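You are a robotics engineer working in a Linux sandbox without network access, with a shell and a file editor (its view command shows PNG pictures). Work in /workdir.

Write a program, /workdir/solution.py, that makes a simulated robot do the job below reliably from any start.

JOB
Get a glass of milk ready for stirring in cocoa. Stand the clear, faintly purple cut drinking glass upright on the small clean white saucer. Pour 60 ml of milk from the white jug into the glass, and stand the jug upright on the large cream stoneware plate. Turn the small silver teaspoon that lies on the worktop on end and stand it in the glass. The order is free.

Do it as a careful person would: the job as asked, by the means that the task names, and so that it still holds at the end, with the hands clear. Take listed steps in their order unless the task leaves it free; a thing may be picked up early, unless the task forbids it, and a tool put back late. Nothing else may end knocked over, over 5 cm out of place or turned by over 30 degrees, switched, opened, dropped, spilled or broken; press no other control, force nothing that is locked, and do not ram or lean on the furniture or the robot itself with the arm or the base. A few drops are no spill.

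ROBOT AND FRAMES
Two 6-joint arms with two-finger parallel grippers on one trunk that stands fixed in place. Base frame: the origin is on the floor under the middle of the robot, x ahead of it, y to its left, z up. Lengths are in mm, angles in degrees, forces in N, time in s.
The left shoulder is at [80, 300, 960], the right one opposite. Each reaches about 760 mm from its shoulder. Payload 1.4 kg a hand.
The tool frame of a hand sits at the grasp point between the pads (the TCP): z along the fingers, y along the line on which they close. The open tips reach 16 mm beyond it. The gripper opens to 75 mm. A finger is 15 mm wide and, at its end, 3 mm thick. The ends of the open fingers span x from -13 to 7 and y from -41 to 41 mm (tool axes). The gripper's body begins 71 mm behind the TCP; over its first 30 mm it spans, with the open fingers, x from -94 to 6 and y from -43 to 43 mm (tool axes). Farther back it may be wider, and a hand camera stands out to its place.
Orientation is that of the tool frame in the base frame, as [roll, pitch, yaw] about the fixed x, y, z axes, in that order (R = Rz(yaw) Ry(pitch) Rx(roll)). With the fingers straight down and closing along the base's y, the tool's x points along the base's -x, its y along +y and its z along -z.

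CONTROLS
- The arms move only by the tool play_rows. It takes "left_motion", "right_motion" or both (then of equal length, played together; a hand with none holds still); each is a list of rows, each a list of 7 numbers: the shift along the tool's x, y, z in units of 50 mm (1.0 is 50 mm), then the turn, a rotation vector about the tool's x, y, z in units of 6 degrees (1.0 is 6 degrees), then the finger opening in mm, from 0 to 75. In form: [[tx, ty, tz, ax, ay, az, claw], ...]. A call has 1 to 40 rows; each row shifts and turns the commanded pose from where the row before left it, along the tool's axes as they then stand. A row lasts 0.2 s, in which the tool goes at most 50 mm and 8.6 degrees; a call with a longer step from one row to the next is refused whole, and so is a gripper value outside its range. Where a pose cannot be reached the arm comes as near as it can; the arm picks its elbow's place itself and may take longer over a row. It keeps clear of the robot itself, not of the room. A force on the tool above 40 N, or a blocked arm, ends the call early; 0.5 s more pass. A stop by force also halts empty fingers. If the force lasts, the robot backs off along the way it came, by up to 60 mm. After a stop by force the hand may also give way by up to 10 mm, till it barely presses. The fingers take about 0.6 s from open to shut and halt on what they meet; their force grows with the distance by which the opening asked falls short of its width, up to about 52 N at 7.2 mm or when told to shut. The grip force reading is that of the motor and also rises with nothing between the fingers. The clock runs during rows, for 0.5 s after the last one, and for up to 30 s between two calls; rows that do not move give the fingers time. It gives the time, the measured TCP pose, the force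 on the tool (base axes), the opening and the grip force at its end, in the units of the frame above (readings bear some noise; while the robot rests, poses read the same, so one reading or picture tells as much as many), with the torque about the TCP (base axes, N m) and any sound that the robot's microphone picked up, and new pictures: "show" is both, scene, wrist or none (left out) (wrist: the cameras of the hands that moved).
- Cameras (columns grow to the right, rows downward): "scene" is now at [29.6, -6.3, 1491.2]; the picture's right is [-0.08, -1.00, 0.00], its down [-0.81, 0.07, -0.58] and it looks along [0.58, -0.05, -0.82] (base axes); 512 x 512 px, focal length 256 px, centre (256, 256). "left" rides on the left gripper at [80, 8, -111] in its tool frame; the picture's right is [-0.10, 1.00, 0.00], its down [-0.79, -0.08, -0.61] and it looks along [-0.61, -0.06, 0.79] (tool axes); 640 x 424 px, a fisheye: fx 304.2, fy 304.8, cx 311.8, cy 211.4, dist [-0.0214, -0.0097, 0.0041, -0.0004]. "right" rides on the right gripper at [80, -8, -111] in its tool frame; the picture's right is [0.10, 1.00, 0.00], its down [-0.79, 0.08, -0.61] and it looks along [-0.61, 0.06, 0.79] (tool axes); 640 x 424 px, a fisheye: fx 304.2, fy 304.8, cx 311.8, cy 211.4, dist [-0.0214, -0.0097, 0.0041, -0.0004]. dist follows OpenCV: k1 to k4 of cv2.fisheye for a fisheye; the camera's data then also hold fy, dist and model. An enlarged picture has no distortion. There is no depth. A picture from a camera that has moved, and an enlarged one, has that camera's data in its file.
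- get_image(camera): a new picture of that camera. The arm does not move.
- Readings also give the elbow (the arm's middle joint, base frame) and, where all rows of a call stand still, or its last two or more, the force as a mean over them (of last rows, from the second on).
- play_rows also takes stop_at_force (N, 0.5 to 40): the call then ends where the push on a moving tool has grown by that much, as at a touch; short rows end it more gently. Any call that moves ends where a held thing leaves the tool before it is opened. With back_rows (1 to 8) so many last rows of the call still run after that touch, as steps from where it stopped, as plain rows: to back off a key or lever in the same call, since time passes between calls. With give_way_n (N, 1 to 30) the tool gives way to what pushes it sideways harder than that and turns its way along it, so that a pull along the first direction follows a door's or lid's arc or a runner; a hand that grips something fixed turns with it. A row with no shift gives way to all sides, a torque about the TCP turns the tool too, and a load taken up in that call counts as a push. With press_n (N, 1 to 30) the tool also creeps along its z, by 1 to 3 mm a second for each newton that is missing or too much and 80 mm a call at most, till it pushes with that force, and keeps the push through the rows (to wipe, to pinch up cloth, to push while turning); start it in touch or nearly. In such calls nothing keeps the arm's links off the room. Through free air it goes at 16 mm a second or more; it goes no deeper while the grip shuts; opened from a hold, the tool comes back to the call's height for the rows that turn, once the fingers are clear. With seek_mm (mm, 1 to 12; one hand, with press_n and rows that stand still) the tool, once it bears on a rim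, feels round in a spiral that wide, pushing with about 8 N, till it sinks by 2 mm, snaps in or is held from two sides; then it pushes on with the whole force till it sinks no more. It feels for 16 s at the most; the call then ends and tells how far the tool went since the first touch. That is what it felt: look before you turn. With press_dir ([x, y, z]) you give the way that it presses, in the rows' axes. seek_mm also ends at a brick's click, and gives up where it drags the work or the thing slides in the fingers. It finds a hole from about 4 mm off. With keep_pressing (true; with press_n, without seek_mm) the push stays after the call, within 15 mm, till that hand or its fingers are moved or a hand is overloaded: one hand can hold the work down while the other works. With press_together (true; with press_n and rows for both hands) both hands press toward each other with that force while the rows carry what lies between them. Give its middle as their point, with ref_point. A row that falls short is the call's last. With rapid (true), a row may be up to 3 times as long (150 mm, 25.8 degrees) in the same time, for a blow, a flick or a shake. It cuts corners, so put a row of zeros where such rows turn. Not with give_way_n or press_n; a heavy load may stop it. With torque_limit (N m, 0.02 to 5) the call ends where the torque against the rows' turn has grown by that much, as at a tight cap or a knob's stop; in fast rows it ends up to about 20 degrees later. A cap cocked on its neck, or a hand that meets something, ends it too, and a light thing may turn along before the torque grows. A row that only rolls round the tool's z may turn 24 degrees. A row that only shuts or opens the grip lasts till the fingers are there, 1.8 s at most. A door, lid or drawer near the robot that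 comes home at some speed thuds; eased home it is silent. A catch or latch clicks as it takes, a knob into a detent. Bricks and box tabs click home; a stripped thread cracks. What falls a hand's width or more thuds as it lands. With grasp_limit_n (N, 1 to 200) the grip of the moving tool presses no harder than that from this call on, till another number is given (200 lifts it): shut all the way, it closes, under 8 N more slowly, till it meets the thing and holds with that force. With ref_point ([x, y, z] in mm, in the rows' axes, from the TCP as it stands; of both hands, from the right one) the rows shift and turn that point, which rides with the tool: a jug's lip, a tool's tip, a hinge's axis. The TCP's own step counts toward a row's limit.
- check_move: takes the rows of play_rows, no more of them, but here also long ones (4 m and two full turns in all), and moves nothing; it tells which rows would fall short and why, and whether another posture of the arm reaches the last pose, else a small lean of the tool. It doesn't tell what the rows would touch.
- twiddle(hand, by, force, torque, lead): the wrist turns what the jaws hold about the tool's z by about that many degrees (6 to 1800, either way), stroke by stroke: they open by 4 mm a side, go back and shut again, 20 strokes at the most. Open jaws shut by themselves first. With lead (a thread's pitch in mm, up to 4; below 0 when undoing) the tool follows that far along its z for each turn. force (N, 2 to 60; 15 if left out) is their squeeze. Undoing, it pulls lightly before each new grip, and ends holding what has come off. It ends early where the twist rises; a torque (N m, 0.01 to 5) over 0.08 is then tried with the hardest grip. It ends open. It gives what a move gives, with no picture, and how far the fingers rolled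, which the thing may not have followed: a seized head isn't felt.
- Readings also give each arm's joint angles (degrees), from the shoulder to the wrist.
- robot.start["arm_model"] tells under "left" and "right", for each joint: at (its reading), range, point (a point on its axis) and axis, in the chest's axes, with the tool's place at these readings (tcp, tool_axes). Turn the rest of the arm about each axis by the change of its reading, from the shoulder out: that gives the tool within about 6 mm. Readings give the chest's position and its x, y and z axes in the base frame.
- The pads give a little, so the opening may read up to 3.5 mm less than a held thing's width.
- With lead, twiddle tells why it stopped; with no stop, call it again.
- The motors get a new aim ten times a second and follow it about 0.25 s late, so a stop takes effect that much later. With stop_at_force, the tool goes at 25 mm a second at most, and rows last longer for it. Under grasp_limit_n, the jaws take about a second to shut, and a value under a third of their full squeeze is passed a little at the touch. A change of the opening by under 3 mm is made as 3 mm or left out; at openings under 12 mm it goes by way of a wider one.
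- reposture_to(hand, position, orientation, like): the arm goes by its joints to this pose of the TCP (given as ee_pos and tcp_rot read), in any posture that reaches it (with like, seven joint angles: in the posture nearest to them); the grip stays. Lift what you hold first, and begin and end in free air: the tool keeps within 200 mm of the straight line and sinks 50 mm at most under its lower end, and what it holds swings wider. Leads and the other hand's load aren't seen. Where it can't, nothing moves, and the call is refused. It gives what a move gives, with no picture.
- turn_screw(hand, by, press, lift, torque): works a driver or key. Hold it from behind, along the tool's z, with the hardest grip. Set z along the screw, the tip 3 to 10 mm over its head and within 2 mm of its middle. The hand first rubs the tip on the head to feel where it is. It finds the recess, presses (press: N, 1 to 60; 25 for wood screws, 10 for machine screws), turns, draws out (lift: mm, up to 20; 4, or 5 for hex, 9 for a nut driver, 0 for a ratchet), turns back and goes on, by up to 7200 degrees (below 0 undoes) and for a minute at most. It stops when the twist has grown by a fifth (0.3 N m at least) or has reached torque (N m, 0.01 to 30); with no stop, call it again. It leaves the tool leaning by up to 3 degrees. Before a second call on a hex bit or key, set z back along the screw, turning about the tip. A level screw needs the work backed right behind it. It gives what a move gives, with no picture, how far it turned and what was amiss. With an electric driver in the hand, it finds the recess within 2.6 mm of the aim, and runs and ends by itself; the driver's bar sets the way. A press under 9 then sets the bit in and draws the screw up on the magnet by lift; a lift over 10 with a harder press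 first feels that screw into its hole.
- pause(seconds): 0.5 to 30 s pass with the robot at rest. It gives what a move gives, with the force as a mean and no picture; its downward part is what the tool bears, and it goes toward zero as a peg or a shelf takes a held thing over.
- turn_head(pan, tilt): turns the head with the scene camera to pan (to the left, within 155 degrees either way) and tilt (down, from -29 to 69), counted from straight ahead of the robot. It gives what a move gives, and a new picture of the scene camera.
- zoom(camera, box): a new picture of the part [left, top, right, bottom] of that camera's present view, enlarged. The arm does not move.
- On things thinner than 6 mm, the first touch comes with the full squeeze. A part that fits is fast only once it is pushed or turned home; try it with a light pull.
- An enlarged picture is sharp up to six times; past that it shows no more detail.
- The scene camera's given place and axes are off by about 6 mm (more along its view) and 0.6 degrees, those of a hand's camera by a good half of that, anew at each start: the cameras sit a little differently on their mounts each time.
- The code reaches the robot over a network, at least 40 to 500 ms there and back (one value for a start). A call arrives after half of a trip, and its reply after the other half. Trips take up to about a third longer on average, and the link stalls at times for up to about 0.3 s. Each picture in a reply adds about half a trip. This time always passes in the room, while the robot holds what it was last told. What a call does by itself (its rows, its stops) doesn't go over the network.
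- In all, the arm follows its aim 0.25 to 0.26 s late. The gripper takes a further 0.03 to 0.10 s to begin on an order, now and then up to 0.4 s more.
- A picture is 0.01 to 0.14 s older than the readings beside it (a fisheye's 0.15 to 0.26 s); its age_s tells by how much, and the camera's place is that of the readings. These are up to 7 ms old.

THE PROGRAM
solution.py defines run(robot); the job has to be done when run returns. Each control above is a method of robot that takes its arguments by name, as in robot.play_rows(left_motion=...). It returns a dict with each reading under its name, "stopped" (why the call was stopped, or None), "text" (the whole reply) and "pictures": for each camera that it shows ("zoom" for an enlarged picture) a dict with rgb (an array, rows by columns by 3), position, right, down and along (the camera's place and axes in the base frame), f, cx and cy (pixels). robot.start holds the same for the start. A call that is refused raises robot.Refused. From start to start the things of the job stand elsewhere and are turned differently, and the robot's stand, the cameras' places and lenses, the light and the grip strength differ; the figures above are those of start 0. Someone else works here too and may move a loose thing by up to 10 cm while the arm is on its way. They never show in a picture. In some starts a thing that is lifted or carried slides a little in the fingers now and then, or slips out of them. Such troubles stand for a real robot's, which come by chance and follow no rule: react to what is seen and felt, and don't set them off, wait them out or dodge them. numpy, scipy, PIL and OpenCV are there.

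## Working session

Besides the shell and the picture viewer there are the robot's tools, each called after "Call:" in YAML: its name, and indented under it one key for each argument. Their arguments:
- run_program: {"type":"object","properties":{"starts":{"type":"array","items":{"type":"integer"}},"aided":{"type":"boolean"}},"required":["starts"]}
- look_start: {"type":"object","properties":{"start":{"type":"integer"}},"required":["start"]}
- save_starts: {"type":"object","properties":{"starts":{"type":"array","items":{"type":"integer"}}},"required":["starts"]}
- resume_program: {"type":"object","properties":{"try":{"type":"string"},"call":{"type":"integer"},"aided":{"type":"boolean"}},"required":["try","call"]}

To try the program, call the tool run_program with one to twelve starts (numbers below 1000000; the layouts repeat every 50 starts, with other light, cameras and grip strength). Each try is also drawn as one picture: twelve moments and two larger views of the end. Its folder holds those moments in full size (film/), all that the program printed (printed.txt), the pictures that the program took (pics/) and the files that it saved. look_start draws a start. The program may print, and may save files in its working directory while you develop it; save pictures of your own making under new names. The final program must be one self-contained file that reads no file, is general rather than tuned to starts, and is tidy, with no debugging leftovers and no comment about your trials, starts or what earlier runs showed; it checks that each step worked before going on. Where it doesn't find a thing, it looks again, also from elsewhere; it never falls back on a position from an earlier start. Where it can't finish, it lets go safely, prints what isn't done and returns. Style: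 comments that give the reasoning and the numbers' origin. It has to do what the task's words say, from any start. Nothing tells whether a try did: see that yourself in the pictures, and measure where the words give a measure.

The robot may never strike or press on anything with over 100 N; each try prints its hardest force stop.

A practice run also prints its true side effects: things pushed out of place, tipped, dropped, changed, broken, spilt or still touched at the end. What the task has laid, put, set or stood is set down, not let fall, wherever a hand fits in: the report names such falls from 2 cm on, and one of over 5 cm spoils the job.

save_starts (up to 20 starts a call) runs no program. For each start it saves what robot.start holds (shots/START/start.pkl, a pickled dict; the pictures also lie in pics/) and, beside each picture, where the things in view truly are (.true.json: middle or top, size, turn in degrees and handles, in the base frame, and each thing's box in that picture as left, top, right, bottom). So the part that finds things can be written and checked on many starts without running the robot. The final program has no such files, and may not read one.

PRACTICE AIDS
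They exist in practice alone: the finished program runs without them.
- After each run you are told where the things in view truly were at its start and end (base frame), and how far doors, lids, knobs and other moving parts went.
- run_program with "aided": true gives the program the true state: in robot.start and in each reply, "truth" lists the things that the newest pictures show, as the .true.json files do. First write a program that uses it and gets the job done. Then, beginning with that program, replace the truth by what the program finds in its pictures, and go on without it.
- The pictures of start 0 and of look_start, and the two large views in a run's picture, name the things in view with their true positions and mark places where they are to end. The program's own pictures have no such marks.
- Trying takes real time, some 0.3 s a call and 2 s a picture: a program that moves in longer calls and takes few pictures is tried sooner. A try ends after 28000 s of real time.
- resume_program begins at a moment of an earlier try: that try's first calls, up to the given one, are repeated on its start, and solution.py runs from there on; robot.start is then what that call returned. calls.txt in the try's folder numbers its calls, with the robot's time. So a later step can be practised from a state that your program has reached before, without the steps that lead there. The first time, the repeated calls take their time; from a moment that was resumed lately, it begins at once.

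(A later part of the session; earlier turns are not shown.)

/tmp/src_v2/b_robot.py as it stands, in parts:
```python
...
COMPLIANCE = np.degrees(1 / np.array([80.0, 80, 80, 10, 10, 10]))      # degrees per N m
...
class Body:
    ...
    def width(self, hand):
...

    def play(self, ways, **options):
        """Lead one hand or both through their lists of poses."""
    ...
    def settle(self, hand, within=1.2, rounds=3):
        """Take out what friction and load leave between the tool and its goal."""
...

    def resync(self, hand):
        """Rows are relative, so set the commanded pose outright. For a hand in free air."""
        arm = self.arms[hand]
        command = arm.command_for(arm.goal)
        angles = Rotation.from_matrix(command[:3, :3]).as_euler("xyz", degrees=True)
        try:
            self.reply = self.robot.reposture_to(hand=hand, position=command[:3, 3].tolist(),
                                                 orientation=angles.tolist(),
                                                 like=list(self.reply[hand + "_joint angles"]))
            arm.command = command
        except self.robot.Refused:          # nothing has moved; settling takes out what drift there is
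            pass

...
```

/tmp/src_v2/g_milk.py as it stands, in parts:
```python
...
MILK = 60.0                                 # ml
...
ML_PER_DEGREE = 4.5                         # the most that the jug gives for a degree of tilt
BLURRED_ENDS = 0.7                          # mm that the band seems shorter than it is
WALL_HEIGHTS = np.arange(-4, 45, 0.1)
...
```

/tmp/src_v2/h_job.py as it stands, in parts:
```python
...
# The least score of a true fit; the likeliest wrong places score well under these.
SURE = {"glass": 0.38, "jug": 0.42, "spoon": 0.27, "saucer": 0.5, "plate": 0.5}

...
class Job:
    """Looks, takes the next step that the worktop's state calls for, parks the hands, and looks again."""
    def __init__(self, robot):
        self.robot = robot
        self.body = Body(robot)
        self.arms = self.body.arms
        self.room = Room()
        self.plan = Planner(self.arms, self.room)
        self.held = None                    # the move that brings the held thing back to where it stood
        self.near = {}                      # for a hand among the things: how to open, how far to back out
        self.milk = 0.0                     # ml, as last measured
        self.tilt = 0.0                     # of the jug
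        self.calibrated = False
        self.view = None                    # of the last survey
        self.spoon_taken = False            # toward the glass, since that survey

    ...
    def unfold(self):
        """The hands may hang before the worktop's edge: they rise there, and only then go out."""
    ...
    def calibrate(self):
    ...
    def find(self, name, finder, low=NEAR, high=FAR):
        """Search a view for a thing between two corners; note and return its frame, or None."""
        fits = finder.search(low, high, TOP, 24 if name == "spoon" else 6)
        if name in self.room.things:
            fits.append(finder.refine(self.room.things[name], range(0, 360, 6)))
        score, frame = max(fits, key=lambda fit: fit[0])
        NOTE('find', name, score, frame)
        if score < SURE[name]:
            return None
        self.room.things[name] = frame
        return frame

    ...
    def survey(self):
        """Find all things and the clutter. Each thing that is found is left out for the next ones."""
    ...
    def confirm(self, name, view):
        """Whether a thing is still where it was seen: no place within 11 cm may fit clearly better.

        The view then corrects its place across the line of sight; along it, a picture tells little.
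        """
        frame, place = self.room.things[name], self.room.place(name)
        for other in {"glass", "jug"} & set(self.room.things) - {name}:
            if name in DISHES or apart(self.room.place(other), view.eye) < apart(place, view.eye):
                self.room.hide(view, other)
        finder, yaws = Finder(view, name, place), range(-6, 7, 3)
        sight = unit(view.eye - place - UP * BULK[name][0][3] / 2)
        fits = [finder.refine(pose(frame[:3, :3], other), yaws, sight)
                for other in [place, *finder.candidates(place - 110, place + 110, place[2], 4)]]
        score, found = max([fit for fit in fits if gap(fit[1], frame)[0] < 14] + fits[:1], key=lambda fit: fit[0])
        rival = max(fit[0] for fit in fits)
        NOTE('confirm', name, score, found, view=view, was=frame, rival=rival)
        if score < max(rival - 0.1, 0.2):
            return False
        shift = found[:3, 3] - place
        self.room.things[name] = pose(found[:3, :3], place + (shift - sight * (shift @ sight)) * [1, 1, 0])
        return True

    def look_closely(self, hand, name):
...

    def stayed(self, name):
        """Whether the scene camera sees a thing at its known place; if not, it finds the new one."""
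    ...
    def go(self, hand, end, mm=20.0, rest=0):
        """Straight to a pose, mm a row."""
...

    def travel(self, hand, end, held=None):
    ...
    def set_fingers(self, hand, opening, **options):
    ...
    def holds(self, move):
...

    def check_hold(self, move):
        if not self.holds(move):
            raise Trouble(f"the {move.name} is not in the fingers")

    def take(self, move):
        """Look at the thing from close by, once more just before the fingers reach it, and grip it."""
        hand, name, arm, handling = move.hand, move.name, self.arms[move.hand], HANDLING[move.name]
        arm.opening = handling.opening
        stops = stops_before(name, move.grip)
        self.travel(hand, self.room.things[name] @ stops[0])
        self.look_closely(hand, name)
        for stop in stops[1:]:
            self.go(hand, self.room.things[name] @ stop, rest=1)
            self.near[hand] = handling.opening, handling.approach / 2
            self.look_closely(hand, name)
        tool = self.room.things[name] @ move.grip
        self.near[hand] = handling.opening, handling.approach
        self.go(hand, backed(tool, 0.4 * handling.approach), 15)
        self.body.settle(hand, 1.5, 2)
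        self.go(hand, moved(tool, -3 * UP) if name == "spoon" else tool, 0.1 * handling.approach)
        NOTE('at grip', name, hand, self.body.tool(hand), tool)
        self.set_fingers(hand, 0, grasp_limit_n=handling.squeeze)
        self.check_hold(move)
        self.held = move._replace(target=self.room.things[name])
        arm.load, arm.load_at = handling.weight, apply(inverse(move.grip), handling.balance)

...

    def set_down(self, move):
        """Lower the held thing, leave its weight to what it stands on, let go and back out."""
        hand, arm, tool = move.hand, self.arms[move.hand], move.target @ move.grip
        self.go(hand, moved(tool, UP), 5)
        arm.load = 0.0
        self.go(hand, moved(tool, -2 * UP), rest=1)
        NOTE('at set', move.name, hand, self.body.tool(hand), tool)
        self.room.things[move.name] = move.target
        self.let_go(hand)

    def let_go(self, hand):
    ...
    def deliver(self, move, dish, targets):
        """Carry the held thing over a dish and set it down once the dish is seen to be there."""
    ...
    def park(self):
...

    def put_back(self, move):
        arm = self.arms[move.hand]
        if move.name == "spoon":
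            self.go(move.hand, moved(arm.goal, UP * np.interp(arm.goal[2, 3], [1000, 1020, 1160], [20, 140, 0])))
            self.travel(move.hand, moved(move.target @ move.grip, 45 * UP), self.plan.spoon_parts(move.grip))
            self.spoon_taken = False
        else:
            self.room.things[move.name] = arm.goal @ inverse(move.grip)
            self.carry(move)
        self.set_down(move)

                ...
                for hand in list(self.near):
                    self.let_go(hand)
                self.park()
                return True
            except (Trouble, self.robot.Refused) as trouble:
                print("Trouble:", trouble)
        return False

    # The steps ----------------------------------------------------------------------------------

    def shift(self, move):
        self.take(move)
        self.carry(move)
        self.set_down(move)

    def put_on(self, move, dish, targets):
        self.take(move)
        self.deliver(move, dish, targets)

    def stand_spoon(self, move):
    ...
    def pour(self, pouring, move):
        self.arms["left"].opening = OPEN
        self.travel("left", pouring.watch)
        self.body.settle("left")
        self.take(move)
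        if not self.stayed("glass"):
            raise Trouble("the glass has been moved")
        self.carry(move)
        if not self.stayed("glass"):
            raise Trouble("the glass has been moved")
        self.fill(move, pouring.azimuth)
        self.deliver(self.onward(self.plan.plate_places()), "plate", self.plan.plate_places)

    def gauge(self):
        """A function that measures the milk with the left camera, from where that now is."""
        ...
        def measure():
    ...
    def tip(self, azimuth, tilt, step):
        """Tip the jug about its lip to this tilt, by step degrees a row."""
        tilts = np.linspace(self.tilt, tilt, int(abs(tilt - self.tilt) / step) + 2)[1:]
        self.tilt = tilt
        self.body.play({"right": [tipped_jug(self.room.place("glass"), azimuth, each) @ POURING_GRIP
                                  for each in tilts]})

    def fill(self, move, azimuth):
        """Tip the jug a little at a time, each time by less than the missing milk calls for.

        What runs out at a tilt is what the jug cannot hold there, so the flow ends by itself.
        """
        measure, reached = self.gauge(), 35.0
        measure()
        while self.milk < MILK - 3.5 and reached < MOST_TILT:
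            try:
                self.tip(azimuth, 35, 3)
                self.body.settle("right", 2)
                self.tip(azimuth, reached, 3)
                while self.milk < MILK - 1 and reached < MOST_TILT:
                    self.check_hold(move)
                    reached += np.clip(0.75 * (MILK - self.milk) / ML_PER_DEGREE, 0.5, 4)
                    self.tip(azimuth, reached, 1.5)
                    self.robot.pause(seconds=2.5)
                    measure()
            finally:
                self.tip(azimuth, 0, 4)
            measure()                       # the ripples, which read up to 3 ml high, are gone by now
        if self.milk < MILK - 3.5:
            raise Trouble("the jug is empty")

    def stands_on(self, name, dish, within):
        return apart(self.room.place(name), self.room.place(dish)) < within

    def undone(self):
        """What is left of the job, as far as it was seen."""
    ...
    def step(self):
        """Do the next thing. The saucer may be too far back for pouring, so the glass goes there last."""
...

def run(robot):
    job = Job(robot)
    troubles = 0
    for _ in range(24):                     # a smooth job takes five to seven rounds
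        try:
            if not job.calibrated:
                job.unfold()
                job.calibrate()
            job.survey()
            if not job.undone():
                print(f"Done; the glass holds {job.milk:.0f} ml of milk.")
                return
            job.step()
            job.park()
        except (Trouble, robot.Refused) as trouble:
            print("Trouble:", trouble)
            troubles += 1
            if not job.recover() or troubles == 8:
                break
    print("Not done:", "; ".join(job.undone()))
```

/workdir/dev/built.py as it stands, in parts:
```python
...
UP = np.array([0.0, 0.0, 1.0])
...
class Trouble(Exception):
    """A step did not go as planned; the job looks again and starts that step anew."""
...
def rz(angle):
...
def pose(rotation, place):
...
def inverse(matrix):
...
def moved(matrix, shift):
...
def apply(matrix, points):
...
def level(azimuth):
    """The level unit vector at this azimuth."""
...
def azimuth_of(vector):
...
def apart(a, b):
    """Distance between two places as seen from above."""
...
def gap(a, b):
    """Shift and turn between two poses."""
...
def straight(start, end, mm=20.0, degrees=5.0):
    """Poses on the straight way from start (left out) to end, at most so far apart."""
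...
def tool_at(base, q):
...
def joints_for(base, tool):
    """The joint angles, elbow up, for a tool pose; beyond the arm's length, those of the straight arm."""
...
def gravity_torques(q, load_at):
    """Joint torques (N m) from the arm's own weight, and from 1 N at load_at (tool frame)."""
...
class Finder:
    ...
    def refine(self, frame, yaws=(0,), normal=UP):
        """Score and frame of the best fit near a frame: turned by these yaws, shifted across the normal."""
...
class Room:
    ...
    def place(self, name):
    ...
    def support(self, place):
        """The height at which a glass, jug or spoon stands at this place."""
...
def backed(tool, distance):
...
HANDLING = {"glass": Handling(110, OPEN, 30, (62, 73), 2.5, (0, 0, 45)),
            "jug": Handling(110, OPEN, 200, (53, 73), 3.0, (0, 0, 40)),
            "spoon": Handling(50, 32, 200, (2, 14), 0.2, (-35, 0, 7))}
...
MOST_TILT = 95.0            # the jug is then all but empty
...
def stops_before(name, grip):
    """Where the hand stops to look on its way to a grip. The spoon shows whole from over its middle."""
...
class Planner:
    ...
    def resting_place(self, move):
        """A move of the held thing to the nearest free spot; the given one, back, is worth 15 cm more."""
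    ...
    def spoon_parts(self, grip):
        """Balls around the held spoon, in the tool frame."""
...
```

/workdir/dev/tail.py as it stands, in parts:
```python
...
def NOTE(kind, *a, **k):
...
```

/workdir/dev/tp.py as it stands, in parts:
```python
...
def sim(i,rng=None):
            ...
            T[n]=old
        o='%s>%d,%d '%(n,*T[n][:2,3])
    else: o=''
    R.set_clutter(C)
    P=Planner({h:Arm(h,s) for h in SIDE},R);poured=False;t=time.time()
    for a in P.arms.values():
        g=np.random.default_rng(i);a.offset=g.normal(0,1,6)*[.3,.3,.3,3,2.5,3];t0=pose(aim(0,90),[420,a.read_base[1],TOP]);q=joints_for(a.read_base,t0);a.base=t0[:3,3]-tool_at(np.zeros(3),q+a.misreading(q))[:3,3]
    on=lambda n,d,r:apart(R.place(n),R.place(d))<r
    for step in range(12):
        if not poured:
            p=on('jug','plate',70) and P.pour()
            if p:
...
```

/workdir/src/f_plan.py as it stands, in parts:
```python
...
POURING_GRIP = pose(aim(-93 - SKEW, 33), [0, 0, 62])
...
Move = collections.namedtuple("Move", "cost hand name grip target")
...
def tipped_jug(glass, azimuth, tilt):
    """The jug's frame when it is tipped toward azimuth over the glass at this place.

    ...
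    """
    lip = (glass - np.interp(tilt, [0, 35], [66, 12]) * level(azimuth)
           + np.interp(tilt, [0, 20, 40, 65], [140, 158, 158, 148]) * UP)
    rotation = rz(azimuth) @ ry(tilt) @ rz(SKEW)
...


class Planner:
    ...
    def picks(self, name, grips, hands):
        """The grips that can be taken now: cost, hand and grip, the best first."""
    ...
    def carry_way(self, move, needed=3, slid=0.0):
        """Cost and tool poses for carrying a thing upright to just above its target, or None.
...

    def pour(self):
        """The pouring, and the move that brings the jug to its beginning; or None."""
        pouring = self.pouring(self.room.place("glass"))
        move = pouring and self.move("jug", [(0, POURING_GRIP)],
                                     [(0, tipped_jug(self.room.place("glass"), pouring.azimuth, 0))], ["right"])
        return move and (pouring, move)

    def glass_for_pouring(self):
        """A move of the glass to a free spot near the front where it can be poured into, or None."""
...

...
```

```bash
cd /workdir; cat > dev/ed.py <<'E'
def sub(f,a,b,n=1):
    f='/workdir/src/'+f; s=open(f).read(); assert s.count(a)>=1,(f,a); assert n==0 or s.count(a)==n,(f,a,s.count(a)); open(f,'w').write(s.replace(a,b))
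def between(f,a,b,new):
    f='/workdir/src/'+f; s=open(f).read(); i=s.index(a); j=s.index(b,i) if b else len(s); open(f,'w').write(s[:i]+new+s[j:])
E
cd dev; python - <<'E'
from ed import *
P='f_plan.py'
sub(P,"[66, 12]) * level(azimuth)","[85, 12]) * level(azimuth)")
sub(P,"[140, 158, 158, 148]","[125, 158, 158, 148]")
between(P,"    def pour(self):","    def glass_for_pouring",'''    def pour(self):
        """The pouring, and the move that brings the jug to its beginning; or None."""
        glass = self.room.place("glass")
        pouring = self.picks("jug", [(0, POURING_GRIP)], ["right"]) and self.pouring(glass)
        move = pouring and Move(0, "right", "jug", POURING_GRIP, tipped_jug(glass, pouring.azimuth, 0))
        return (pouring, move) if move and self.carry_way(move) else None

''')
E
sed -i "s/    for step in range(12):/    for step in range(9):/" tp.py
(OMP_NUM_THREADS=1 python tp.py 0 20 > /tmp/tp0 2>&1 &  OMP_NUM_THREADS=1 python tp.py 20 40 > /tmp/tp1 2>&1; wait); cat /tmp/tp0 /tmp/tp1 | sed -E 's/ @[-0-9,]+//g; s/ [-0-9]+\/[0-9]+>[-0-9]+\/[0-9]+//g' | cut -c1-150
```

```text
0 jR[5.6] gL[4.3] POUR[0.0 0.0 az97 w-45] sL[5.4] sL[0.6] gL[3.1] OK 3s
1 jR[5.6] gL[3.7] POUR[0.0 0.0 az116 w-45] sL[0.6] gL[3.0] OK 2s
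2 FAIL
3 jR[5.9] gL[2.0] POUR[0.0 0.0 az121 w-45] sL[6.2] sL[1.1] gL[4.4] OK 6s
4 jR[5.5] gL[3.1] POUR[0.0 0.0 az118 w-45] sL[4.4] gL[3.0] OK 3s
5 jR[5.4] gL[3.9] POUR[0.0 0.0 az107 w-45] sL[0.7] gL[3.0] OK 3s
6 jR[8.8] gL[3.5] POUR[0.0 0.0 az113 w-45] sL[5.2] sL[0.9] gL[3.1] OK 4s
7 jR[6.1] gL[3.9] POUR[0.0 0.0 az104 w-45] sL[1.6] gL[3.0] OK 2s
8 jR[7.0] gL[3.7] POUR[0.0 0.0 az103 w-45] sL[8.1] sL[1.7] gR[5.0] OK 3s
9 jR[8.4] gL[3.7] POUR[0.0 0.0 az107 w-45] sL[3.8] gL[3.1] OK 3s
10 jR[6.6] gL[3.9] POUR[0.0 0.0 az98 w-45] sL[7.0] sL[1.5] gL[3.8] OK 3s
11 jR[8.3] gR[2.9] POUR[0.5 0.0 az93 w-14] sL[4.8] sL[2.2] gR[3.0] OK 4s
12 jR[5.8] gL[3.7] POUR[0.0 0.0 az110 w-45] sL[1.1] gL[3.1] OK 3s
13 jR[5.4] gL[3.7] POUR[0.0 0.0 az111 w-45] sL[1.4] gL[3.0] OK 3s
14 jR[7.1] gL[3.5] POUR[0.0 0.0 az103 w-45] sL[6.6] gL[3.1] OK 3s
15 jR[5.8] gL[2.7] POUR[0.0 0.0 az111 w-45] sL[1.3] gL[3.0] OK 4s
16 jR[6.7] gL[3.7] POUR[0.0 0.0 az122 w-45] sL[0.7] gL[3.0] OK 3s
17 jR[6.0] gL[4.0] POUR[0.0 0.0 az104 w-45] sL[8.0] sL[1.5] gL[3.0] OK 3s
18 jR[5.7] gL[3.8] POUR[0.0 0.0 az117 w-45] sL[1.3] gL[3.1] OK 2s
19 jR[15.0] jR[5.0] gL[4.0] POUR[0.0 0.0 az102 w-45] sL[7.2] sL[1.7] gL[3.0] OK 3s
20 jR[5.8] gL[3.6] POUR[0.0 0.0 az99 w-45] sL[5.5] sL[1.3] gR[3.0] OK 6s
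21 jR[5.7] gL[3.6] POUR[0.0 0.0 az110 w-45] sL[1.9] gL[3.0] OK 3s
22 jR[14.6] jR[4.9] gL[3.0] POUR[0.0 0.0 az118 w-45] sL[0.8] gL[3.1] OK 3s
23 jR[5.5] gL[2.7] POUR[0.0 0.0 az108 w-45] sL[6.4] sL[1.5] gL[3.1] OK 3s
24 jR[7.5] gR[5.2] POUR[0.0 0.0 az89 w-45] sL[8.8] sL[1.6] gR[3.1] OK 3s
25 jR[6.8] gL[2.3] POUR[0.0 0.0 az128 w-45] sL[2.4] gL[3.0] OK 3s
26 jR[5.7] gL[3.6] POUR[0.0 0.0 az118 w-45] sL[0.7] gL[3.0] OK 3s
27 jR[5.6] gL[3.7] POUR[0.0 0.0 az108 w-45] sL[6.4] sL[1.0] gL[3.0] OK 5s
28 jR[9.0] gL[3.8] POUR[0.2 0.0 az114 w-35] sL[1.3] gL[3.1] OK 3s
29 jR[10.9] gL[3.9] POUR[0.0 0.0 az113 w-45] sL[0.9] gL[3.0] OK 2s
30 jR[7.9] gL[3.6] POUR[0.0 0.0 az110 w-45] sL[4.6] sL[0.7] gL[3.0] OK 5s
31 jR[5.3] gL[2.7] POUR[0.0 0.0 az112 w-45] sL[1.9] gL[3.0] OK 4s
32 jR[7.9] gL[4.6] POUR[0.0 0.0 az101 w-45] sL[6.7] sL[1.3] gL[3.4] OK 3s
33 jR[8.0] gL[3.3] POUR[0.0 0.0 az109 w-45] sL[0.8] gL[3.1] OK 3s
34 jR[7.6] gL[2.7] POUR[0.0 0.0 az101 w-45] sL[1.3] gL[4.7] OK 3s
35 jR[5.5] gL[3.4] POUR[0.0 0.0 az111 w-45] sL[5.2] sL[0.6] gL[3.2] OK 4s
36 jR[5.6] gL[3.9] POUR[0.0 0.0 az104 w-45] sL[0.7] gL[3.0] OK 4s
37 jR[7.3] gL[3.2] POUR[0.0 0.0 az119 w-45] sL[4.7] sL[0.7] gL[3.1] OK 4s
38 jR[5.4] gL[3.7] POUR[0.0 0.0 az119 w-45] sL[0.6] gL[3.0] OK 2s
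39 jR[7.3] gL[3.5] POUR[0.0 0.0 az109 w-45] sL[1.6] gL[3.7] OK 3s
```

```bash
cd /workdir/dev; python - <<'E'
from ed import *
B='b_robot.py'
sub(B,'''    def resync(self, hand):''','''    def bear(self, hand):
        """While the tool hangs low, its load is heavier than thought: far out, 1 N is worth 15 mm."""
        arm = self.arms[hand]
        q = joints_for(arm.base, arm.goal)
        sagged = tool_at(arm.base, q + (COMPLIANCE + arm.bend) * gravity_torques(q, arm.load_at)[1])
        for _ in range(3):
            low = arm.goal[2, 3] - self.tool(hand)[2, 3]
            if low < 4:
                break
            arm.load += min(low / (arm.goal[2, 3] - sagged[2, 3]), 0.8)
            NOTE('bear', '%.1f %.2f' % (low, arm.load))
            self.play({hand: [arm.goal]})

    def resync(self, hand):''')
J='h_job.py'
sub(J,'''"jug": 0.42,''','''"jug": 0.45,''')
sub(J,'''        self.near = {}  ''','''        self.snug = (0.0, 0.0)              # the openings between which it has not slid
        self.near = {}  ''')
sub(J,'''        if name in self.room.things:
            fits.append(finder.refine(self.room.things[name], range(0, 360, 6)))
''','''        if name in self.room.things:        # where it is expected, a poorer fit will do
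            score, frame = finder.refine(self.room.things[name], range(0, 360, 6))
            fits.append((score + 0.2 * SURE[name], frame))
''')
sub(J,'''        self.room.things[name] = pose(found[:3, :3], place + (shift - sight * (shift @ sight)) * [1, 1, 0])
''','''        rotation = (found if name == "spoon" else frame)[:3, :3]        # the jug's yaw shows best from above
        self.room.things[name] = pose(rotation, place + (shift - sight * (shift @ sight)) * [1, 1, 0])
''')
between(J,"    def check_hold(self, move):","    def set_down(self, move):",'''    def has_slid(self):
        return not self.snug[0] < self.body.width(self.held.hand) < self.snug[1]

    def check_hold(self):
        if not self.holds(self.held):
            raise Trouble(f"the {self.held.name} is not in the fingers")
        if self.has_slid():
            raise Trouble(f"the {self.held.name} has slid in the fingers")

    def approach(self, move):
        """Look at the thing from close by, and once more just before the fingers reach it."""
        hand, name, handling = move.hand, move.name, HANDLING[move.name]
        self.arms[hand].opening = handling.opening
        stops = stops_before(name, move.grip)
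        self.travel(hand, self.room.things[name] @ stops[0])
        self.look_closely(hand, name)
        for stop in stops[1:]:
            self.go(hand, self.room.things[name] @ stop, rest=1)
            self.near[hand] = handling.opening, handling.approach / 2
            self.look_closely(hand, name)
        tool = self.room.things[name] @ move.grip
        self.near[hand] = handling.opening, handling.approach
        self.go(hand, backed(tool, 0.4 * handling.approach), 15)
        self.body.settle(hand, 1.5)
        off = apply(inverse(self.arms[hand].goal), self.body.tool(hand)[:3, 3])
        if abs(off[1]) > 4 or np.linalg.norm(off) > 9:
            raise Trouble(f"the {hand} hand does not get to the {name}")
        # The soft arm turns 10 mm too deep into some 2 N, which keeps the fingertips on the worktop.
        self.go(hand, moved(tool, -10 * UP) if name == "spoon" else tool, 0.1 * handling.approach)
        NOTE('at grip', name, hand, self.body.tool(hand), tool)

    def take(self, move):
        """Grip a thing; return the move with the grip as it has turned out."""
        hand, name, arm, handling = move.hand, move.name, self.arms[move.hand], HANDLING[move.name]
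        self.plan.failed.append(self.room.things[name] @ move.grip)
        self.approach(move)
        self.set_fingers(hand, 0, grasp_limit_n=handling.squeeze)
        if not self.holds(move):
            raise Trouble(f"the {name} is not in the fingers")
        self.plan.failed.pop()
        # Glass and jug taper, so a slide changes the opening: by 0.7 mm for 5 to 9 mm, and by three
        # times as much on the jug's shoulder. Their slope may also lift the closing hand.
        slack = 9 if name == "spoon" else 2.5 if move.grip is POURING_GRIP else 0.7
        self.snug = (self.body.width(hand) - slack, self.body.width(hand) + slack)
        frame = self.room.things[name]
        if name != "spoon":
            move = move._replace(grip=moved(move.grip, UP * (self.body.tool(hand) - frame @ move.grip)[2, 3]))
        NOTE('gripped', self.body.width(hand), move.grip[2, 3].round())
        self.held = move._replace(target=frame)
        arm.load, arm.load_at = handling.weight, apply(inverse(move.grip), handling.balance)
        return move

    def carry(self, move):
        """Bring the held thing to just above its target, feeling every 8 cm that it hangs right."""
        hand, name, slid = move.hand, move.name, self.has_slid()
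        planned = self.plan.carry_way(move, -5, 25 * slid)
        if not planned:
            raise Trouble(f"there is no way to carry the {name}")
        way = planned[1]
        legs = [way[first:first + 5] for first in range(1, len(way), 5)]
        for leg in [straight(self.arms[hand].goal, way[0], 6) + way[:1], *legs]:
            self.body.play({hand: leg})
            self.room.things[name] = leg[-1] @ inverse(move.grip)
            NOTE('leg', self.body.width(hand), (self.body.tool(hand) - leg[-1])[:3, 3])
            if name != "spoon":
                self.body.bear(hand)
            if not slid:
                self.check_hold()
        self.body.settle(hand, 2)

''')
between(J,"    def put_back(self, move):","    # The steps ---",'''    def put_away(self, attempt):
        """Set the held thing down on a safe spot; if that has failed twice, right where it is."""
        move, arm = self.held, self.arms[self.held.hand]
        here = arm.goal @ inverse(move.grip)
        if move.name == "spoon":
            if gap(here, move.target)[0] > 30:          # first out of the glass, should it hang in it
                self.go(move.hand, moved(arm.goal, UP * np.interp(arm.goal[2, 3], [1000, 1020, 1160], [20, 140, 0])))
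                self.travel(move.hand, moved(move.target @ move.grip, 45 * UP), self.plan.spoon_parts(move.grip))
            self.spoon_taken = False
        elif attempt < 2:
            self.room.things[move.name] = here
            move = self.plan.resting_place(move)
            if apart(here[:3, 3], move.target[:3, 3]) > 3:
                self.carry(move)
        else:
            place = [*here[:2, 3], self.room.support(here[:3, 3])]
            move = move._replace(target=pose(rz(azimuth_of(here[:3, 1]) - 90), place))
        self.set_down(move)

    def recover(self):
        """After a trouble: put down what is still held, get the hands clear, and tell if that worked."""
        for attempt in range(5):
            try:
                if self.held and self.holds(self.held) and attempt < 4:
                    self.put_away(attempt)
                for hand in list(self.near):
                    self.let_go(hand)
                self.park()
                return True
            except (Trouble, self.robot.Refused) as trouble:
                print("Trouble:", trouble)
        return False

''')
sub(J,'''        self.take(move)
        self.carry(move)
        self.set_down(move)

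    def put_on(self, move, dish, targets):
        self.take(move)
        self.deliver(move, dish, targets)
''','''        move = self.take(move)
        self.carry(move)
        self.set_down(move)

    def put_on(self, move, dish, targets):
        self.deliver(self.take(move), dish, targets)
''')
sub(J,"self.check_hold(move)","self.check_hold()",0)
sub(J,'''        self.take(move)
        if not self.stayed("glass"):''','''        move = self.take(move)
        if not self.stayed("glass"):''')
sub(J,"self.fill(move, pouring.azimuth)","self.fill(pouring.azimuth)")
sub(J,"def fill(self, move, azimuth):","def fill(self, azimuth):")
sub(J,"azimuth, each) @ POURING_GRIP","azimuth, each) @ self.held.grip")
between(J,"        measure, reached = self.gauge(), 35.0","    def stands_on",'''        measure, reached = self.gauge(), 40.0
        measure()
        while self.milk < MILK - 3 and reached < MOST_TILT:
            try:
                for tilt in (20, 35):
                    self.tip(azimuth, tilt, 3)
                    self.body.bear("right")
                    self.check_hold()
                self.body.settle("right", 2)
                self.tip(azimuth, reached, 3)
                while self.milk < MILK + RIPPLES - 1 and reached < MOST_TILT:
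                    self.check_hold()
                    reached += np.clip(0.75 * (MILK + RIPPLES - self.milk) / ML_PER_DEGREE, 0.5, 4)
                    self.tip(azimuth, reached, 1.5)
                    self.robot.pause(seconds=2.5)
                    measure()
            finally:
                self.tip(azimuth, 0, 4)
            measure()
        if self.milk < MILK - 3:
            raise Trouble("the jug is empty")

''')
sub('g_milk.py','''BLURRED_ENDS =''','''RIPPLES = 2.0                               # ml that it reads more right after a pour than at rest
BLURRED_ENDS =''')
between(J,"def run(robot):",None,'''def run(robot):
    job = Job(robot)
    in_a_row = 0
    for _ in range(28):                     # a smooth job takes six to eight rounds
        try:
            if not job.calibrated:
                job.unfold()
                job.calibrate()
            job.survey()
            if not job.undone():
                print(f"Done; the glass holds {job.milk:.0f} ml of milk.")
                return
            job.step()
            job.park()
            in_a_row = 0
        except (Trouble, robot.Refused) as trouble:
            print("Trouble:", trouble)
            NOTE("TROUBLE", trouble)
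            in_a_row += 1
            if not job.recover() or in_a_row == 6:
                break
    print("Not done:", "; ".join(job.undone()))
''')
E
cd ..; dev/mk.sh
```

```text
1917 solution.py
```

Call:
run_program:
  starts: [0,3,5,8,17,24,29,19]
  aided: true

```text
start 0: the program crashed; ended at 3304 s after 1924 calls; force stops 2, the hardest at 40 N; side effects: spilled 47 ml or g; something was spilt; picture: runs/023_start0/film.png
truly, at the start (base frame, mm): drinking glass middle [520.0, 276.0, 955.0], turned -47.0 degrees; saucer middle [521.0, -19.0, 910.0], turned -94.0 degrees; milk jug middle [633.0, -170.0, 950.0], turned -135.0 degrees; large stoneware plate middle [530.0, -430.0, 912.0], turned -90.0 degrees; teaspoon middle [441.0, 121.0, 907.0], turned 19.0 degrees; purple glass top [520.0, 276.0, 908.0], turned -47.0 degrees; dish brush middle [480.0, 550.0, 920.0], turned -90.0 degrees; notepad middle [697.0, -320.0, 904.0], turned -90.0 degrees; left crockery cupboard door middle [427.0, 293.0, 506.0], turned to 0.0 degrees (shut 0.0, open 108.0); side plate middle [742.0, 310.0, 910.0], turned -90.0 degrees; mug middle [705.0, 132.0, 947.0], turned -115.0 degrees; right crockery cupboard door middle [427.0, -115.0, 506.0], turned to 0.0 degrees (shut 0.0, open 108.0)
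truly, at the end (base frame, mm): drinking glass middle [448.0, -179.0, 955.0], turned -69.0 degrees; saucer middle [521.0, -19.0, 910.0], turned -94.0 degrees; milk jug middle [523.0, -498.0, 958.0], turned -95.0 degrees; large stoneware plate middle [529.0, -476.0, 912.0], turned -99.0 degrees; teaspoon middle [441.0, 121.0, 907.0], turned 19.0 degrees; purple glass top [448.0, -179.0, 908.0], turned -69.0 degrees; dish brush middle [480.0, 550.0, 920.0], turned -90.0 degrees; sink plug middle [680.0, 595.0, 914.0], turned -90.0 degrees; mug middle [725.0, -490.0, 947.0], turned -120.0 degrees
truly, parts that move: left crockery cupboard door turns from 0 (shut) to 108 (open) degrees: 0 at the start, 0 to 0 on the way, 0 at the end; right crockery cupboard door turns from 0 (shut) to 108 (open) degrees: 0 at the start, 0 to 0 on the way, 0 at the end; kettle switch turns from 0 (shut) to 14 (open) degrees: 0 at the start, 0 to 0 on the way, 0 at the end; kettle lid turns from 0 (shut) to 82 (open) degrees: -0 at the start, -0 to -0 on the way, -0 at the end; wall cupboard light button slides from 0 (shut) to 2 (open) mm: -0 at the start, -0 to -0 on the way, -0 at the end; kitchen scale tare button slides from 0 (shut) to 2 (open) mm: -0 at the start, -0 to -0 on the way, -0 at the end
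Trouble: the jug is empty
Trouble: the jug is empty
Trouble: the jug is empty
Trouble: the jug is empty
Trouble: the jug is empty
Trouble: the jug is empty
Trouble: the move was stopped: stopped in row 2 (right hand): the force on the tool passed its limit at 40 N (the readings are from after the stop); the commanded pose is now the measured one
Trouble: the jug is empty
Trouble: the jug is empty
Trouble: the jug is empty
Trouble: the jug is empty
Trouble: the jug is empty
Trouble: the jug is empty
Trouble: the jug is empty
Trouble: the jug is empty
Trouble: the jug is empty
Trouble: the jug is empty
Trouble: the move was stopped: stopped in row 2 (right hand): the force on the tool passed its limit at 40 N (the readings are from after the stop); the commanded pose is now the measured one
Trouble: the jug is empty
Not done: the glass is not on the saucer; the glass holds 0 ml of milk; the spoon is not in the glass
Traceback (most recent call last):
  File "solution.py", line 1917, in run
    _pickle.dump((LOG.log, NOTES), open('log.pkl', 'wb'))
    ~~~~~~~~~~~~^^^^^^^^^^^^^^^^^^^^^^^^^^^^^^^^^^^^^^^^^
_pickle.PicklingError: Can't pickle <class '<run_path>.Trouble'>: import of module '<run_path>' failed

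start 3: the program ran to its end; ended at 484 s after 250 calls; force stops 0; side effects: spilled 17 ml or g; something was spilt; picture: runs/023_start3/film.png
truly, at the start (base frame, mm): drinking glass middle [587.0, 215.0, 955.0], turned 95.0 degrees; saucer middle [671.0, 9.0, 910.0], turned 82.0 degrees; milk jug middle [510.0, -56.0, 950.0], turned 15.0 degrees; large stoneware plate middle [530.0, -330.0, 912.0], turned -90.0 degrees; teaspoon middle [441.0, 313.0, 907.0], turned 154.0 degrees; purple glass top [587.0, 215.0, 908.0], turned 95.0 degrees; dish brush middle [480.0, 650.0, 920.0], turned -90.0 degrees; notepad middle [697.0, -220.0, 904.0], turned -90.0 degrees; left crockery cupboard door middle [427.0, 393.0, 506.0], turned to 0.0 degrees (shut 0.0, open 108.0); mug middle [705.0, 232.0, 947.0], turned -115.0 degrees; mug middle [725.0, -390.0, 947.0], turned -120.0 degrees
truly, at the end (base frame, mm): drinking glass middle [669.0, 7.0, 961.0], turned 72.0 degrees; saucer middle [671.0, 9.0, 910.0], turned 83.0 degrees; milk jug middle [542.0, -333.0, 958.0], turned -41.0 degrees; large stoneware plate middle [530.0, -330.0, 912.0], turned -90.0 degrees; teaspoon middle [669.0, 4.0, 976.0], turned 136.0 degrees; purple glass top [669.0, 7.0, 914.0], turned 72.0 degrees; dish brush middle [480.0, 650.0, 920.0], turned -90.0 degrees; sink plug middle [680.0, 695.0, 914.0], turned -90.0 degrees; kitchen scale tare button middle [669.0, -650.0, 919.0], slid to -0.0 (shut 0.0, open 2.0)
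truly, parts that move: left crockery cupboard door turns from 0 (shut) to 108 (open) degrees: 0 at the start, 0 to 0 on the way, 0 at the end; kitchen scale tare button slides from 0 (shut) to 2 (open) mm: -0 at the start, -0 to -0 on the way, -0 at the end; kettle switch turns from 0 (shut) to 14 (open) degrees: 0 at the start, 0 to 0 on the way, 0 at the end; kettle lid turns from 0 (shut) to 82 (open) degrees: -0 at the start, -0 to -0 on the way, -0 at the end; wall cupboard light button slides from 0 (shut) to 2 (open) mm: -0 at the start, -0 to -0 on the way, -0 at the end
Done; the glass holds 60 ml of milk.

start 5: the program crashed; ended at 1008 s after 465 calls; force stops 0; side effects: spilled 60 ml or g; something was spilt; picture: runs/023_start5/film.png
truly, at the start (base frame, mm): drinking glass middle [487.0, 295.0, 955.0], turned 26.0 degrees; saucer middle [506.0, 90.0, 910.0], turned 177.0 degrees; milk jug middle [514.0, -131.0, 950.0], turned -47.0 degrees; large stoneware plate middle [480.0, -380.0, 912.0], turned -90.0 degrees; teaspoon middle [389.0, 224.0, 907.0], turned 101.0 degrees; purple glass top [487.0, 295.0, 908.0], turned 26.0 degrees; dish brush middle [430.0, 600.0, 920.0], turned -90.0 degrees; mug middle [655.0, 182.0, 947.0], turned -115.0 degrees; side plate middle [692.0, 360.0, 910.0], turned -90.0 degrees
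truly, at the end (base frame, mm): drinking glass middle [440.0, -113.0, 955.0], turned 26.0 degrees; saucer middle [506.0, 90.0, 910.0], turned 177.0 degrees; milk jug middle [485.0, -325.0, 958.0], turned -76.0 degrees; large stoneware plate middle [481.0, -376.0, 912.0], turned -90.0 degrees; teaspoon middle [389.0, 224.0, 907.0], turned 101.0 degrees; purple glass top [440.0, -113.0, 908.0], turned 26.0 degrees; dish brush middle [430.0, 600.0, 920.0], turned -90.0 degrees; sink plug middle [630.0, 645.0, 914.0], turned -90.0 degrees; mug middle [675.0, -440.0, 947.0], turned -120.0 degrees; kitchen scale tare button middle [619.0, -700.0, 919.0], slid to -0.0 (shut 0.0, open 2.0); notepad middle [647.0, -270.0, 904.0], turned -90.0 degrees
truly, parts that move: kitchen scale tare button slides from 0 (shut) to 2 (open) mm: -0 at the start, -0 to -0 on the way, -0 at the end; kettle switch turns from 0 (shut) to 14 (open) degrees: 0 at the start, 0 to 0 on the way, 0 at the end; kettle lid turns from 0 (shut) to 82 (open) degrees: -0 at the start, -0 to -0 on the way, -0 at the end; wall cupboard light button slides from 0 (shut) to 2 (open) mm: -0 at the start, -0 to -0 on the way, -0 at the end; right crockery cupboard door turns from 0 (shut) to 108 (open) degrees: 0 at the start, 0 to 0 on the way, 0 at the end
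Trouble: the jug is empty
Trouble: the jug is empty
Trouble: the jug is empty
Trouble: the jug is empty
Trouble: the jug is not to be seen
Trouble: the jug is not to be seen
Not done: the glass is not on the saucer; the glass holds 0 ml of milk; the jug is not on the plate; the spoon is not in the glass
Traceback (most recent call last):
  File "solution.py", line 1917, in run
    _pickle.dump((LOG.log, NOTES), open('log.pkl', 'wb'))
    ~~~~~~~~~~~~^^^^^^^^^^^^^^^^^^^^^^^^^^^^^^^^^^^^^^^^^
_pickle.PicklingError: Can't pickle <class '<run_path>.Trouble'>: import of module '<run_path>' failed

start 8: the program crashed; ended at 891 s after 467 calls; force stops 1, the hardest at 40 N; side effects: spilled 50 ml or g; plate was pushed out of place; something was spilt; picture: runs/023_start8/film.png
truly, at the start (base frame, mm): drinking glass middle [599.0, 356.0, 955.0], turned 147.0 degrees; saucer middle [725.0, 4.0, 910.0], turned 136.0 degrees; milk jug middle [552.0, -100.0, 950.0], turned 55.0 degrees; large stoneware plate middle [630.0, -330.0, 912.0], turned -90.0 degrees; teaspoon middle [555.0, 173.0, 907.0], turned -36.0 degrees; purple glass top [599.0, 356.0, 908.0], turned 147.0 degrees; dish brush middle [580.0, 650.0, 920.0], turned -90.0 degrees; notepad middle [797.0, -220.0, 904.0], turned -90.0 degrees; mug middle [825.0, -390.0, 947.0], turned -120.0 degrees
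truly, at the end (base frame, mm): drinking glass middle [577.0, 22.0, 955.0], turned 147.0 degrees; saucer middle [725.0, 4.0, 910.0], turned 136.0 degrees; milk jug middle [575.0, -81.0, 950.0], turned -51.0 degrees; large stoneware plate middle [609.0, -489.0, 912.0], turned -93.0 degrees; teaspoon middle [555.0, 173.0, 907.0], turned -36.0 degrees; purple glass top [577.0, 22.0, 908.0], turned 147.0 degrees; dish brush middle [580.0, 650.0, 920.0], turned -90.0 degrees
truly, parts that move: kitchen scale tare button slides from 0 (shut) to 2 (open) mm: -0 at the start, -0 to -0 on the way, -0 at the end; kettle switch turns from 0 (shut) to 14 (open) degrees: 0 at the start, 0 to 0 on the way, 0 at the end; kettle lid turns from 0 (shut) to 82 (open) degrees: -0 at the start, -0 to -0 on the way, -0 at the end; right crockery cupboard door turns from 0 (shut) to 108 (open) degrees: 0 at the start, 0 to 0 on the way, 0 at the end
Trouble: the glass is not where it was seen
Trouble: the jug is empty
Trouble: the jug is empty
Trouble: the jug is empty
Trouble: the move was stopped: stopped in row 2 (right hand): the force on the tool passed its limit at 40 N (the readings are from after the stop); the commanded pose is now the measured one
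Trouble: no next step is within reach
Trouble: no next step is within reach
Trouble: no next step is within reach
Trouble: no next step is within reach
Trouble: no next step is within reach
Not done: the glass is not on the saucer; the glass holds 0 ml of milk; the jug is not on the plate; the spoon is not in the glass
Traceback (most recent call last):
  File "solution.py", line 1917, in run
    _pickle.dump((LOG.log, NOTES), open('log.pkl', 'wb'))
    ~~~~~~~~~~~~^^^^^^^^^^^^^^^^^^^^^^^^^^^^^^^^^^^^^^^^^
_pickle.PicklingError: Can't pickle <class '<run_path>.Trouble'>: import of module '<run_path>' failed

start 17: the program crashed; ended at 644 s after 369 calls; force stops 0; side effects: milk jug tipped; spilled 82 ml or g; plate was pushed out of place; something was spilt; picture: runs/023_start17/film.png
truly, at the start (base frame, mm): drinking glass middle [544.0, 276.0, 955.0], turned -35.0 degrees; saucer middle [485.0, 65.0, 910.0], turned 119.0 degrees; milk jug middle [524.0, -122.0, 950.0], turned 20.0 degrees; large stoneware plate middle [530.0, -330.0, 912.0], turned -90.0 degrees; teaspoon middle [527.0, 191.0, 907.0], turned 176.0 degrees; purple glass top [544.0, 276.0, 908.0], turned -35.0 degrees; dish brush middle [480.0, 650.0, 920.0], turned -90.0 degrees; notepad middle [697.0, -220.0, 904.0], turned -90.0 degrees; mug middle [705.0, 232.0, 947.0], turned -115.0 degrees; left crockery cupboard door middle [427.0, 393.0, 506.0], turned to 0.0 degrees (shut 0.0, open 108.0); mug middle [725.0, -390.0, 947.0], turned -120.0 degrees; side plate middle [742.0, 410.0, 910.0], turned -90.0 degrees
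truly, at the end (base frame, mm): drinking glass middle [443.0, -111.0, 955.0], turned -51.0 degrees; saucer middle [485.0, 65.0, 910.0], turned 119.0 degrees; milk jug middle [641.0, -192.0, 931.0], turned -3.0 degrees; large stoneware plate middle [526.0, -414.0, 912.0], turned -116.0 degrees; teaspoon middle [527.0, 181.0, 907.0], turned 169.0 degrees; purple glass top [443.0, -111.0, 908.0], turned -51.0 degrees; dish brush middle [480.0, 650.0, 920.0], turned -90.0 degrees; sink plug middle [680.0, 695.0, 914.0], turned -90.0 degrees; kitchen scale tare button middle [669.0, -650.0, 919.0], slid to -0.0 (shut 0.0, open 2.0)
truly, parts that move: left crockery cupboard door turns from 0 (shut) to 108 (open) degrees: 0 at the start, 0 to 0 on the way, 0 at the end; kitchen scale tare button slides from 0 (shut) to 2 (open) mm: -0 at the start, -0 to -0 on the way, -0 at the end; kettle switch turns from 0 (shut) to 14 (open) degrees: 0 at the start, 0 to 0 on the way, 0 at the end; wall cupboard light button slides from 0 (shut) to 2 (open) mm: -0 at the start, -0 to -0 on the way, -0 at the end; kettle lid turns from 0 (shut) to 82 (open) degrees: -0 at the start, -0 to -0 on the way, -0 at the end; right crockery cupboard door turns from 0 (shut) to 108 (open) degrees: 0 at the start, 0 to 0 on the way, 0 at the end
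Trouble: the move was stopped: stopped in row 5 (left hand): the held thing left the tool; the commanded pose is now the measured one
Trouble: the move was stopped: stopped in row 6 (left hand): the held thing left the tool; the commanded pose is now the measured one
Trouble: the move was stopped: stopped in row 4 (right hand): the held thing left the tool; the commanded pose is now the measured one
Trouble: the jug is empty
Trouble: the jug is empty
Trouble: no next step is within reach
Trouble: no next step is within reach
Trouble: no next step is within reach
Trouble: no next step is within reach
Not done: the glass is not on the saucer; the glass holds 0 ml of milk; the jug is not on the plate; the spoon is not in the glass
Traceback (most recent call last):
  File "solution.py", line 1917, in run
    _pickle.dump((LOG.log, NOTES), open('log.pkl', 'wb'))
    ~~~~~~~~~~~~^^^^^^^^^^^^^^^^^^^^^^^^^^^^^^^^^^^^^^^^^
_pickle.PicklingError: Can't pickle <class '<run_path>.Trouble'>: import of module '<run_path>' failed

start 24: the program crashed; ended at 490 s after 227 calls; force stops 0; side effects: plate was pushed out of place; picture: runs/023_start24/film.png
truly, at the start (base frame, mm): drinking glass middle [544.0, 217.0, 955.0], turned 45.0 degrees; saucer middle [611.0, 3.0, 910.0], turned -83.0 degrees; milk jug middle [675.0, -200.0, 950.0], turned 179.0 degrees; large stoneware plate middle [580.0, -480.0, 912.0], turned -90.0 degrees; teaspoon middle [483.0, -44.0, 907.0], turned -86.0 degrees; purple glass top [544.0, 217.0, 908.0], turned 45.0 degrees; dish brush middle [530.0, 500.0, 920.0], turned -90.0 degrees; notepad middle [747.0, -370.0, 904.0], turned -90.0 degrees; left crockery cupboard door middle [477.0, 243.0, 506.0], turned to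 0.0 degrees (shut 0.0, open 108.0); side plate middle [792.0, 260.0, 910.0], turned -90.0 degrees; right crockery cupboard door middle [477.0, -165.0, 506.0], turned to 0.0 degrees (shut 0.0, open 108.0); sink plug middle [730.0, 545.0, 914.0], turned -90.0 degrees; mug middle [755.0, 82.0, 947.0], turned -115.0 degrees
truly, at the end (base frame, mm): drinking glass middle [536.0, -196.0, 955.0], turned 58.0 degrees; saucer middle [611.0, 3.0, 910.0], turned -83.0 degrees; milk jug middle [564.0, -435.0, 950.0], turned -36.0 degrees; large stoneware plate middle [532.0, -668.0, 912.0], turned -98.0 degrees; teaspoon middle [483.0, -44.0, 907.0], turned -86.0 degrees; purple glass top [536.0, -196.0, 908.0], turned 58.0 degrees; dish brush middle [530.0, 500.0, 920.0], turned -90.0 degrees
truly, parts that move: left crockery cupboard door turns from 0 (shut) to 108 (open) degrees: 0 at the start, 0 to 0 on the way, 0 at the end; right crockery cupboard door turns from 0 (shut) to 108 (open) degrees: 0 at the start, 0 to 0 on the way, 0 at the end; kettle switch turns from 0 (shut) to 14 (open) degrees: 0 at the start, 0 to 0 on the way, 0 at the end; kitchen scale tare button slides from 0 (shut) to 2 (open) mm: -0 at the start, -0 to -0 on the way, -0 at the end; kettle lid turns from 0 (shut) to 82 (open) degrees: -0 at the start, -0 to -0 on the way, -0 at the end
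Trouble: the move was stopped: stopped in row 5 (right hand): the held thing left the tool; the commanded pose is now the measured one
Trouble: the jug is empty
Trouble: the plate is not to be seen
Trouble: the plate is not to be seen
Trouble: the plate is not to be seen
Trouble: the plate is not to be seen
Trouble: the plate is not to be seen
Not done: the glass is not on the saucer; the glass holds 0 ml of milk; the jug is not on the plate; the spoon is not in the glass
Traceback (most recent call last):
  File "solution.py", line 1917, in run
    _pickle.dump((LOG.log, NOTES), open('log.pkl', 'wb'))
    ~~~~~~~~~~~~^^^^^^^^^^^^^^^^^^^^^^^^^^^^^^^^^^^^^^^^^
_pickle.PicklingError: Can't pickle <class '<run_path>.Trouble'>: import of module '<run_path>' failed

start 29: the program crashed; ended at 752 s after 401 calls; force stops 0; side effects: spilled 34 ml or g; something was spilt; picture: runs/023_start29/film.png
truly, at the start (base frame, mm): drinking glass middle [540.0, 320.0, 955.0], turned -136.0 degrees; saucer middle [520.0, 116.0, 910.0], turned 104.0 degrees; milk jug middle [567.0, -41.0, 950.0], turned 107.0 degrees; large stoneware plate middle [530.0, -280.0, 912.0], turned -90.0 degrees; teaspoon middle [436.0, 285.0, 907.0], turned 87.0 degrees; purple glass top [540.0, 320.0, 908.0], turned -136.0 degrees; mug middle [705.0, 282.0, 947.0], turned -115.0 degrees; dish brush middle [480.0, 700.0, 920.0], turned -90.0 degrees; notepad middle [697.0, -170.0, 904.0], turned -90.0 degrees; left crockery cupboard door middle [427.0, 443.0, 506.0], turned to 0.0 degrees (shut 0.0, open 108.0); mug middle [725.0, -340.0, 947.0], turned -120.0 degrees
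truly, at the end (base frame, mm): drinking glass middle [442.0, -46.0, 955.0], turned -136.0 degrees; saucer middle [520.0, 116.0, 910.0], turned 104.0 degrees; milk jug middle [539.0, -238.0, 958.0], turned -77.0 degrees; large stoneware plate middle [532.0, -288.0, 912.0], turned -92.0 degrees; teaspoon middle [436.0, 285.0, 907.0], turned 87.0 degrees; purple glass top [442.0, -46.0, 908.0], turned -136.0 degrees; dish brush middle [480.0, 700.0, 920.0], turned -90.0 degrees; kitchen scale tare button middle [669.0, -600.0, 919.0], slid to -0.0 (shut 0.0, open 2.0); sink plug middle [680.0, 745.0, 914.0], turned -90.0 degrees
truly, parts that move: left crockery cupboard door turns from 0 (shut) to 108 (open) degrees: 0 at the start, 0 to 0 on the way, 0 at the end; kitchen scale tare button slides from 0 (shut) to 2 (open) mm: -0 at the start, -0 to -0 on the way, -0 at the end; kettle switch turns from 0 (shut) to 14 (open) degrees: 0 at the start, 0 to 0 on the way, 0 at the end; kettle lid turns from 0 (shut) to 82 (open) degrees: -0 at the start, -0 to -0 on the way, -0 at the end; wall cupboard light button slides from 0 (shut) to 2 (open) mm: -0 at the start, -0 to -0 on the way, -0 at the end; right crockery cupboard door turns from 0 (shut) to 108 (open) degrees: 0 at the start, 0 to 0 on the way, 0 at the end
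Trouble: the jug is empty
Trouble: the jug is empty
Trouble: the jug is empty
Trouble: the jug is not to be seen
Trouble: the jug is not to be seen
Trouble: the jug is not to be seen
Not done: the glass is not on the saucer; the glass holds 23 ml of milk; the jug is not on the plate; the spoon is not in the glass
Traceback (most recent call last):
  File "solution.py", line 1917, in run
    _pickle.dump((LOG.log, NOTES), open('log.pkl', 'wb'))
    ~~~~~~~~~~~~^^^^^^^^^^^^^^^^^^^^^^^^^^^^^^^^^^^^^^^^^
_pickle.PicklingError: Can't pickle <class '<run_path>.Trouble'>: import of module '<run_path>' failed

start 19: the program crashed; ended at 647 s after 369 calls; force stops 0; side effects: spilled 29 ml or g; something was spilt; picture: runs/023_start19/film.png
truly, at the start (base frame, mm): drinking glass middle [610.0, 369.0, 955.0], turned 153.0 degrees; saucer middle [656.0, 118.0, 910.0], turned 98.0 degrees; milk jug middle [585.0, -77.0, 950.0], turned 125.0 degrees; large stoneware plate middle [630.0, -330.0, 912.0], turned -90.0 degrees; teaspoon middle [511.0, 97.0, 907.0], turned 88.0 degrees; purple glass top [610.0, 369.0, 908.0], turned 153.0 degrees; dish brush middle [580.0, 650.0, 920.0], turned -90.0 degrees; notepad middle [797.0, -220.0, 904.0], turned -90.0 degrees; mug middle [825.0, -390.0, 947.0], turned -120.0 degrees
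truly, at the end (base frame, mm): drinking glass middle [547.0, -135.0, 955.0], turned 129.0 degrees; saucer middle [656.0, 118.0, 910.0], turned 98.0 degrees; milk jug middle [613.0, -281.0, 958.0], turned -100.0 degrees; large stoneware plate middle [630.0, -330.0, 912.0], turned -90.0 degrees; teaspoon middle [511.0, 97.0, 907.0], turned 88.0 degrees; purple glass top [547.0, -135.0, 908.0], turned 129.0 degrees; dish brush middle [580.0, 650.0, 920.0], turned -90.0 degrees
truly, parts that move: kitchen scale tare button slides from 0 (shut) to 2 (open) mm: -0 at the start, -0 to -0 on the way, -0 at the end; kettle switch turns from 0 (shut) to 14 (open) degrees: 0 at the start, 0 to 0 on the way, 0 at the end; kettle lid turns from 0 (shut) to 82 (open) degrees: -0 at the start, -0 to -0 on the way, -0 at the end
Trouble: the move was stopped: stopped in row 5 (right hand): the held thing left the tool; the commanded pose is now the measured one
Trouble: the glass is not where it was seen
Trouble: the jug is empty
Trouble: the jug is empty
Trouble: the jug is not where it was seen
Trouble: the jug is not where it was seen
Not done: the glass is not on the saucer; the glass holds 44 ml of milk; the spoon is not in the glass
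Traceback (most recent call last):
  File "solution.py", line 1917, in run
    _pickle.dump((LOG.log, NOTES), open('log.pkl', 'wb'))
    ~~~~~~~~~~~~^^^^^^^^^^^^^^^^^^^^^^^^^^^^^^^^^^^^^^^^^
_pickle.PicklingError: Can't pickle <class '<run_path>.Trouble'>: import of module '<run_path>' failed
```

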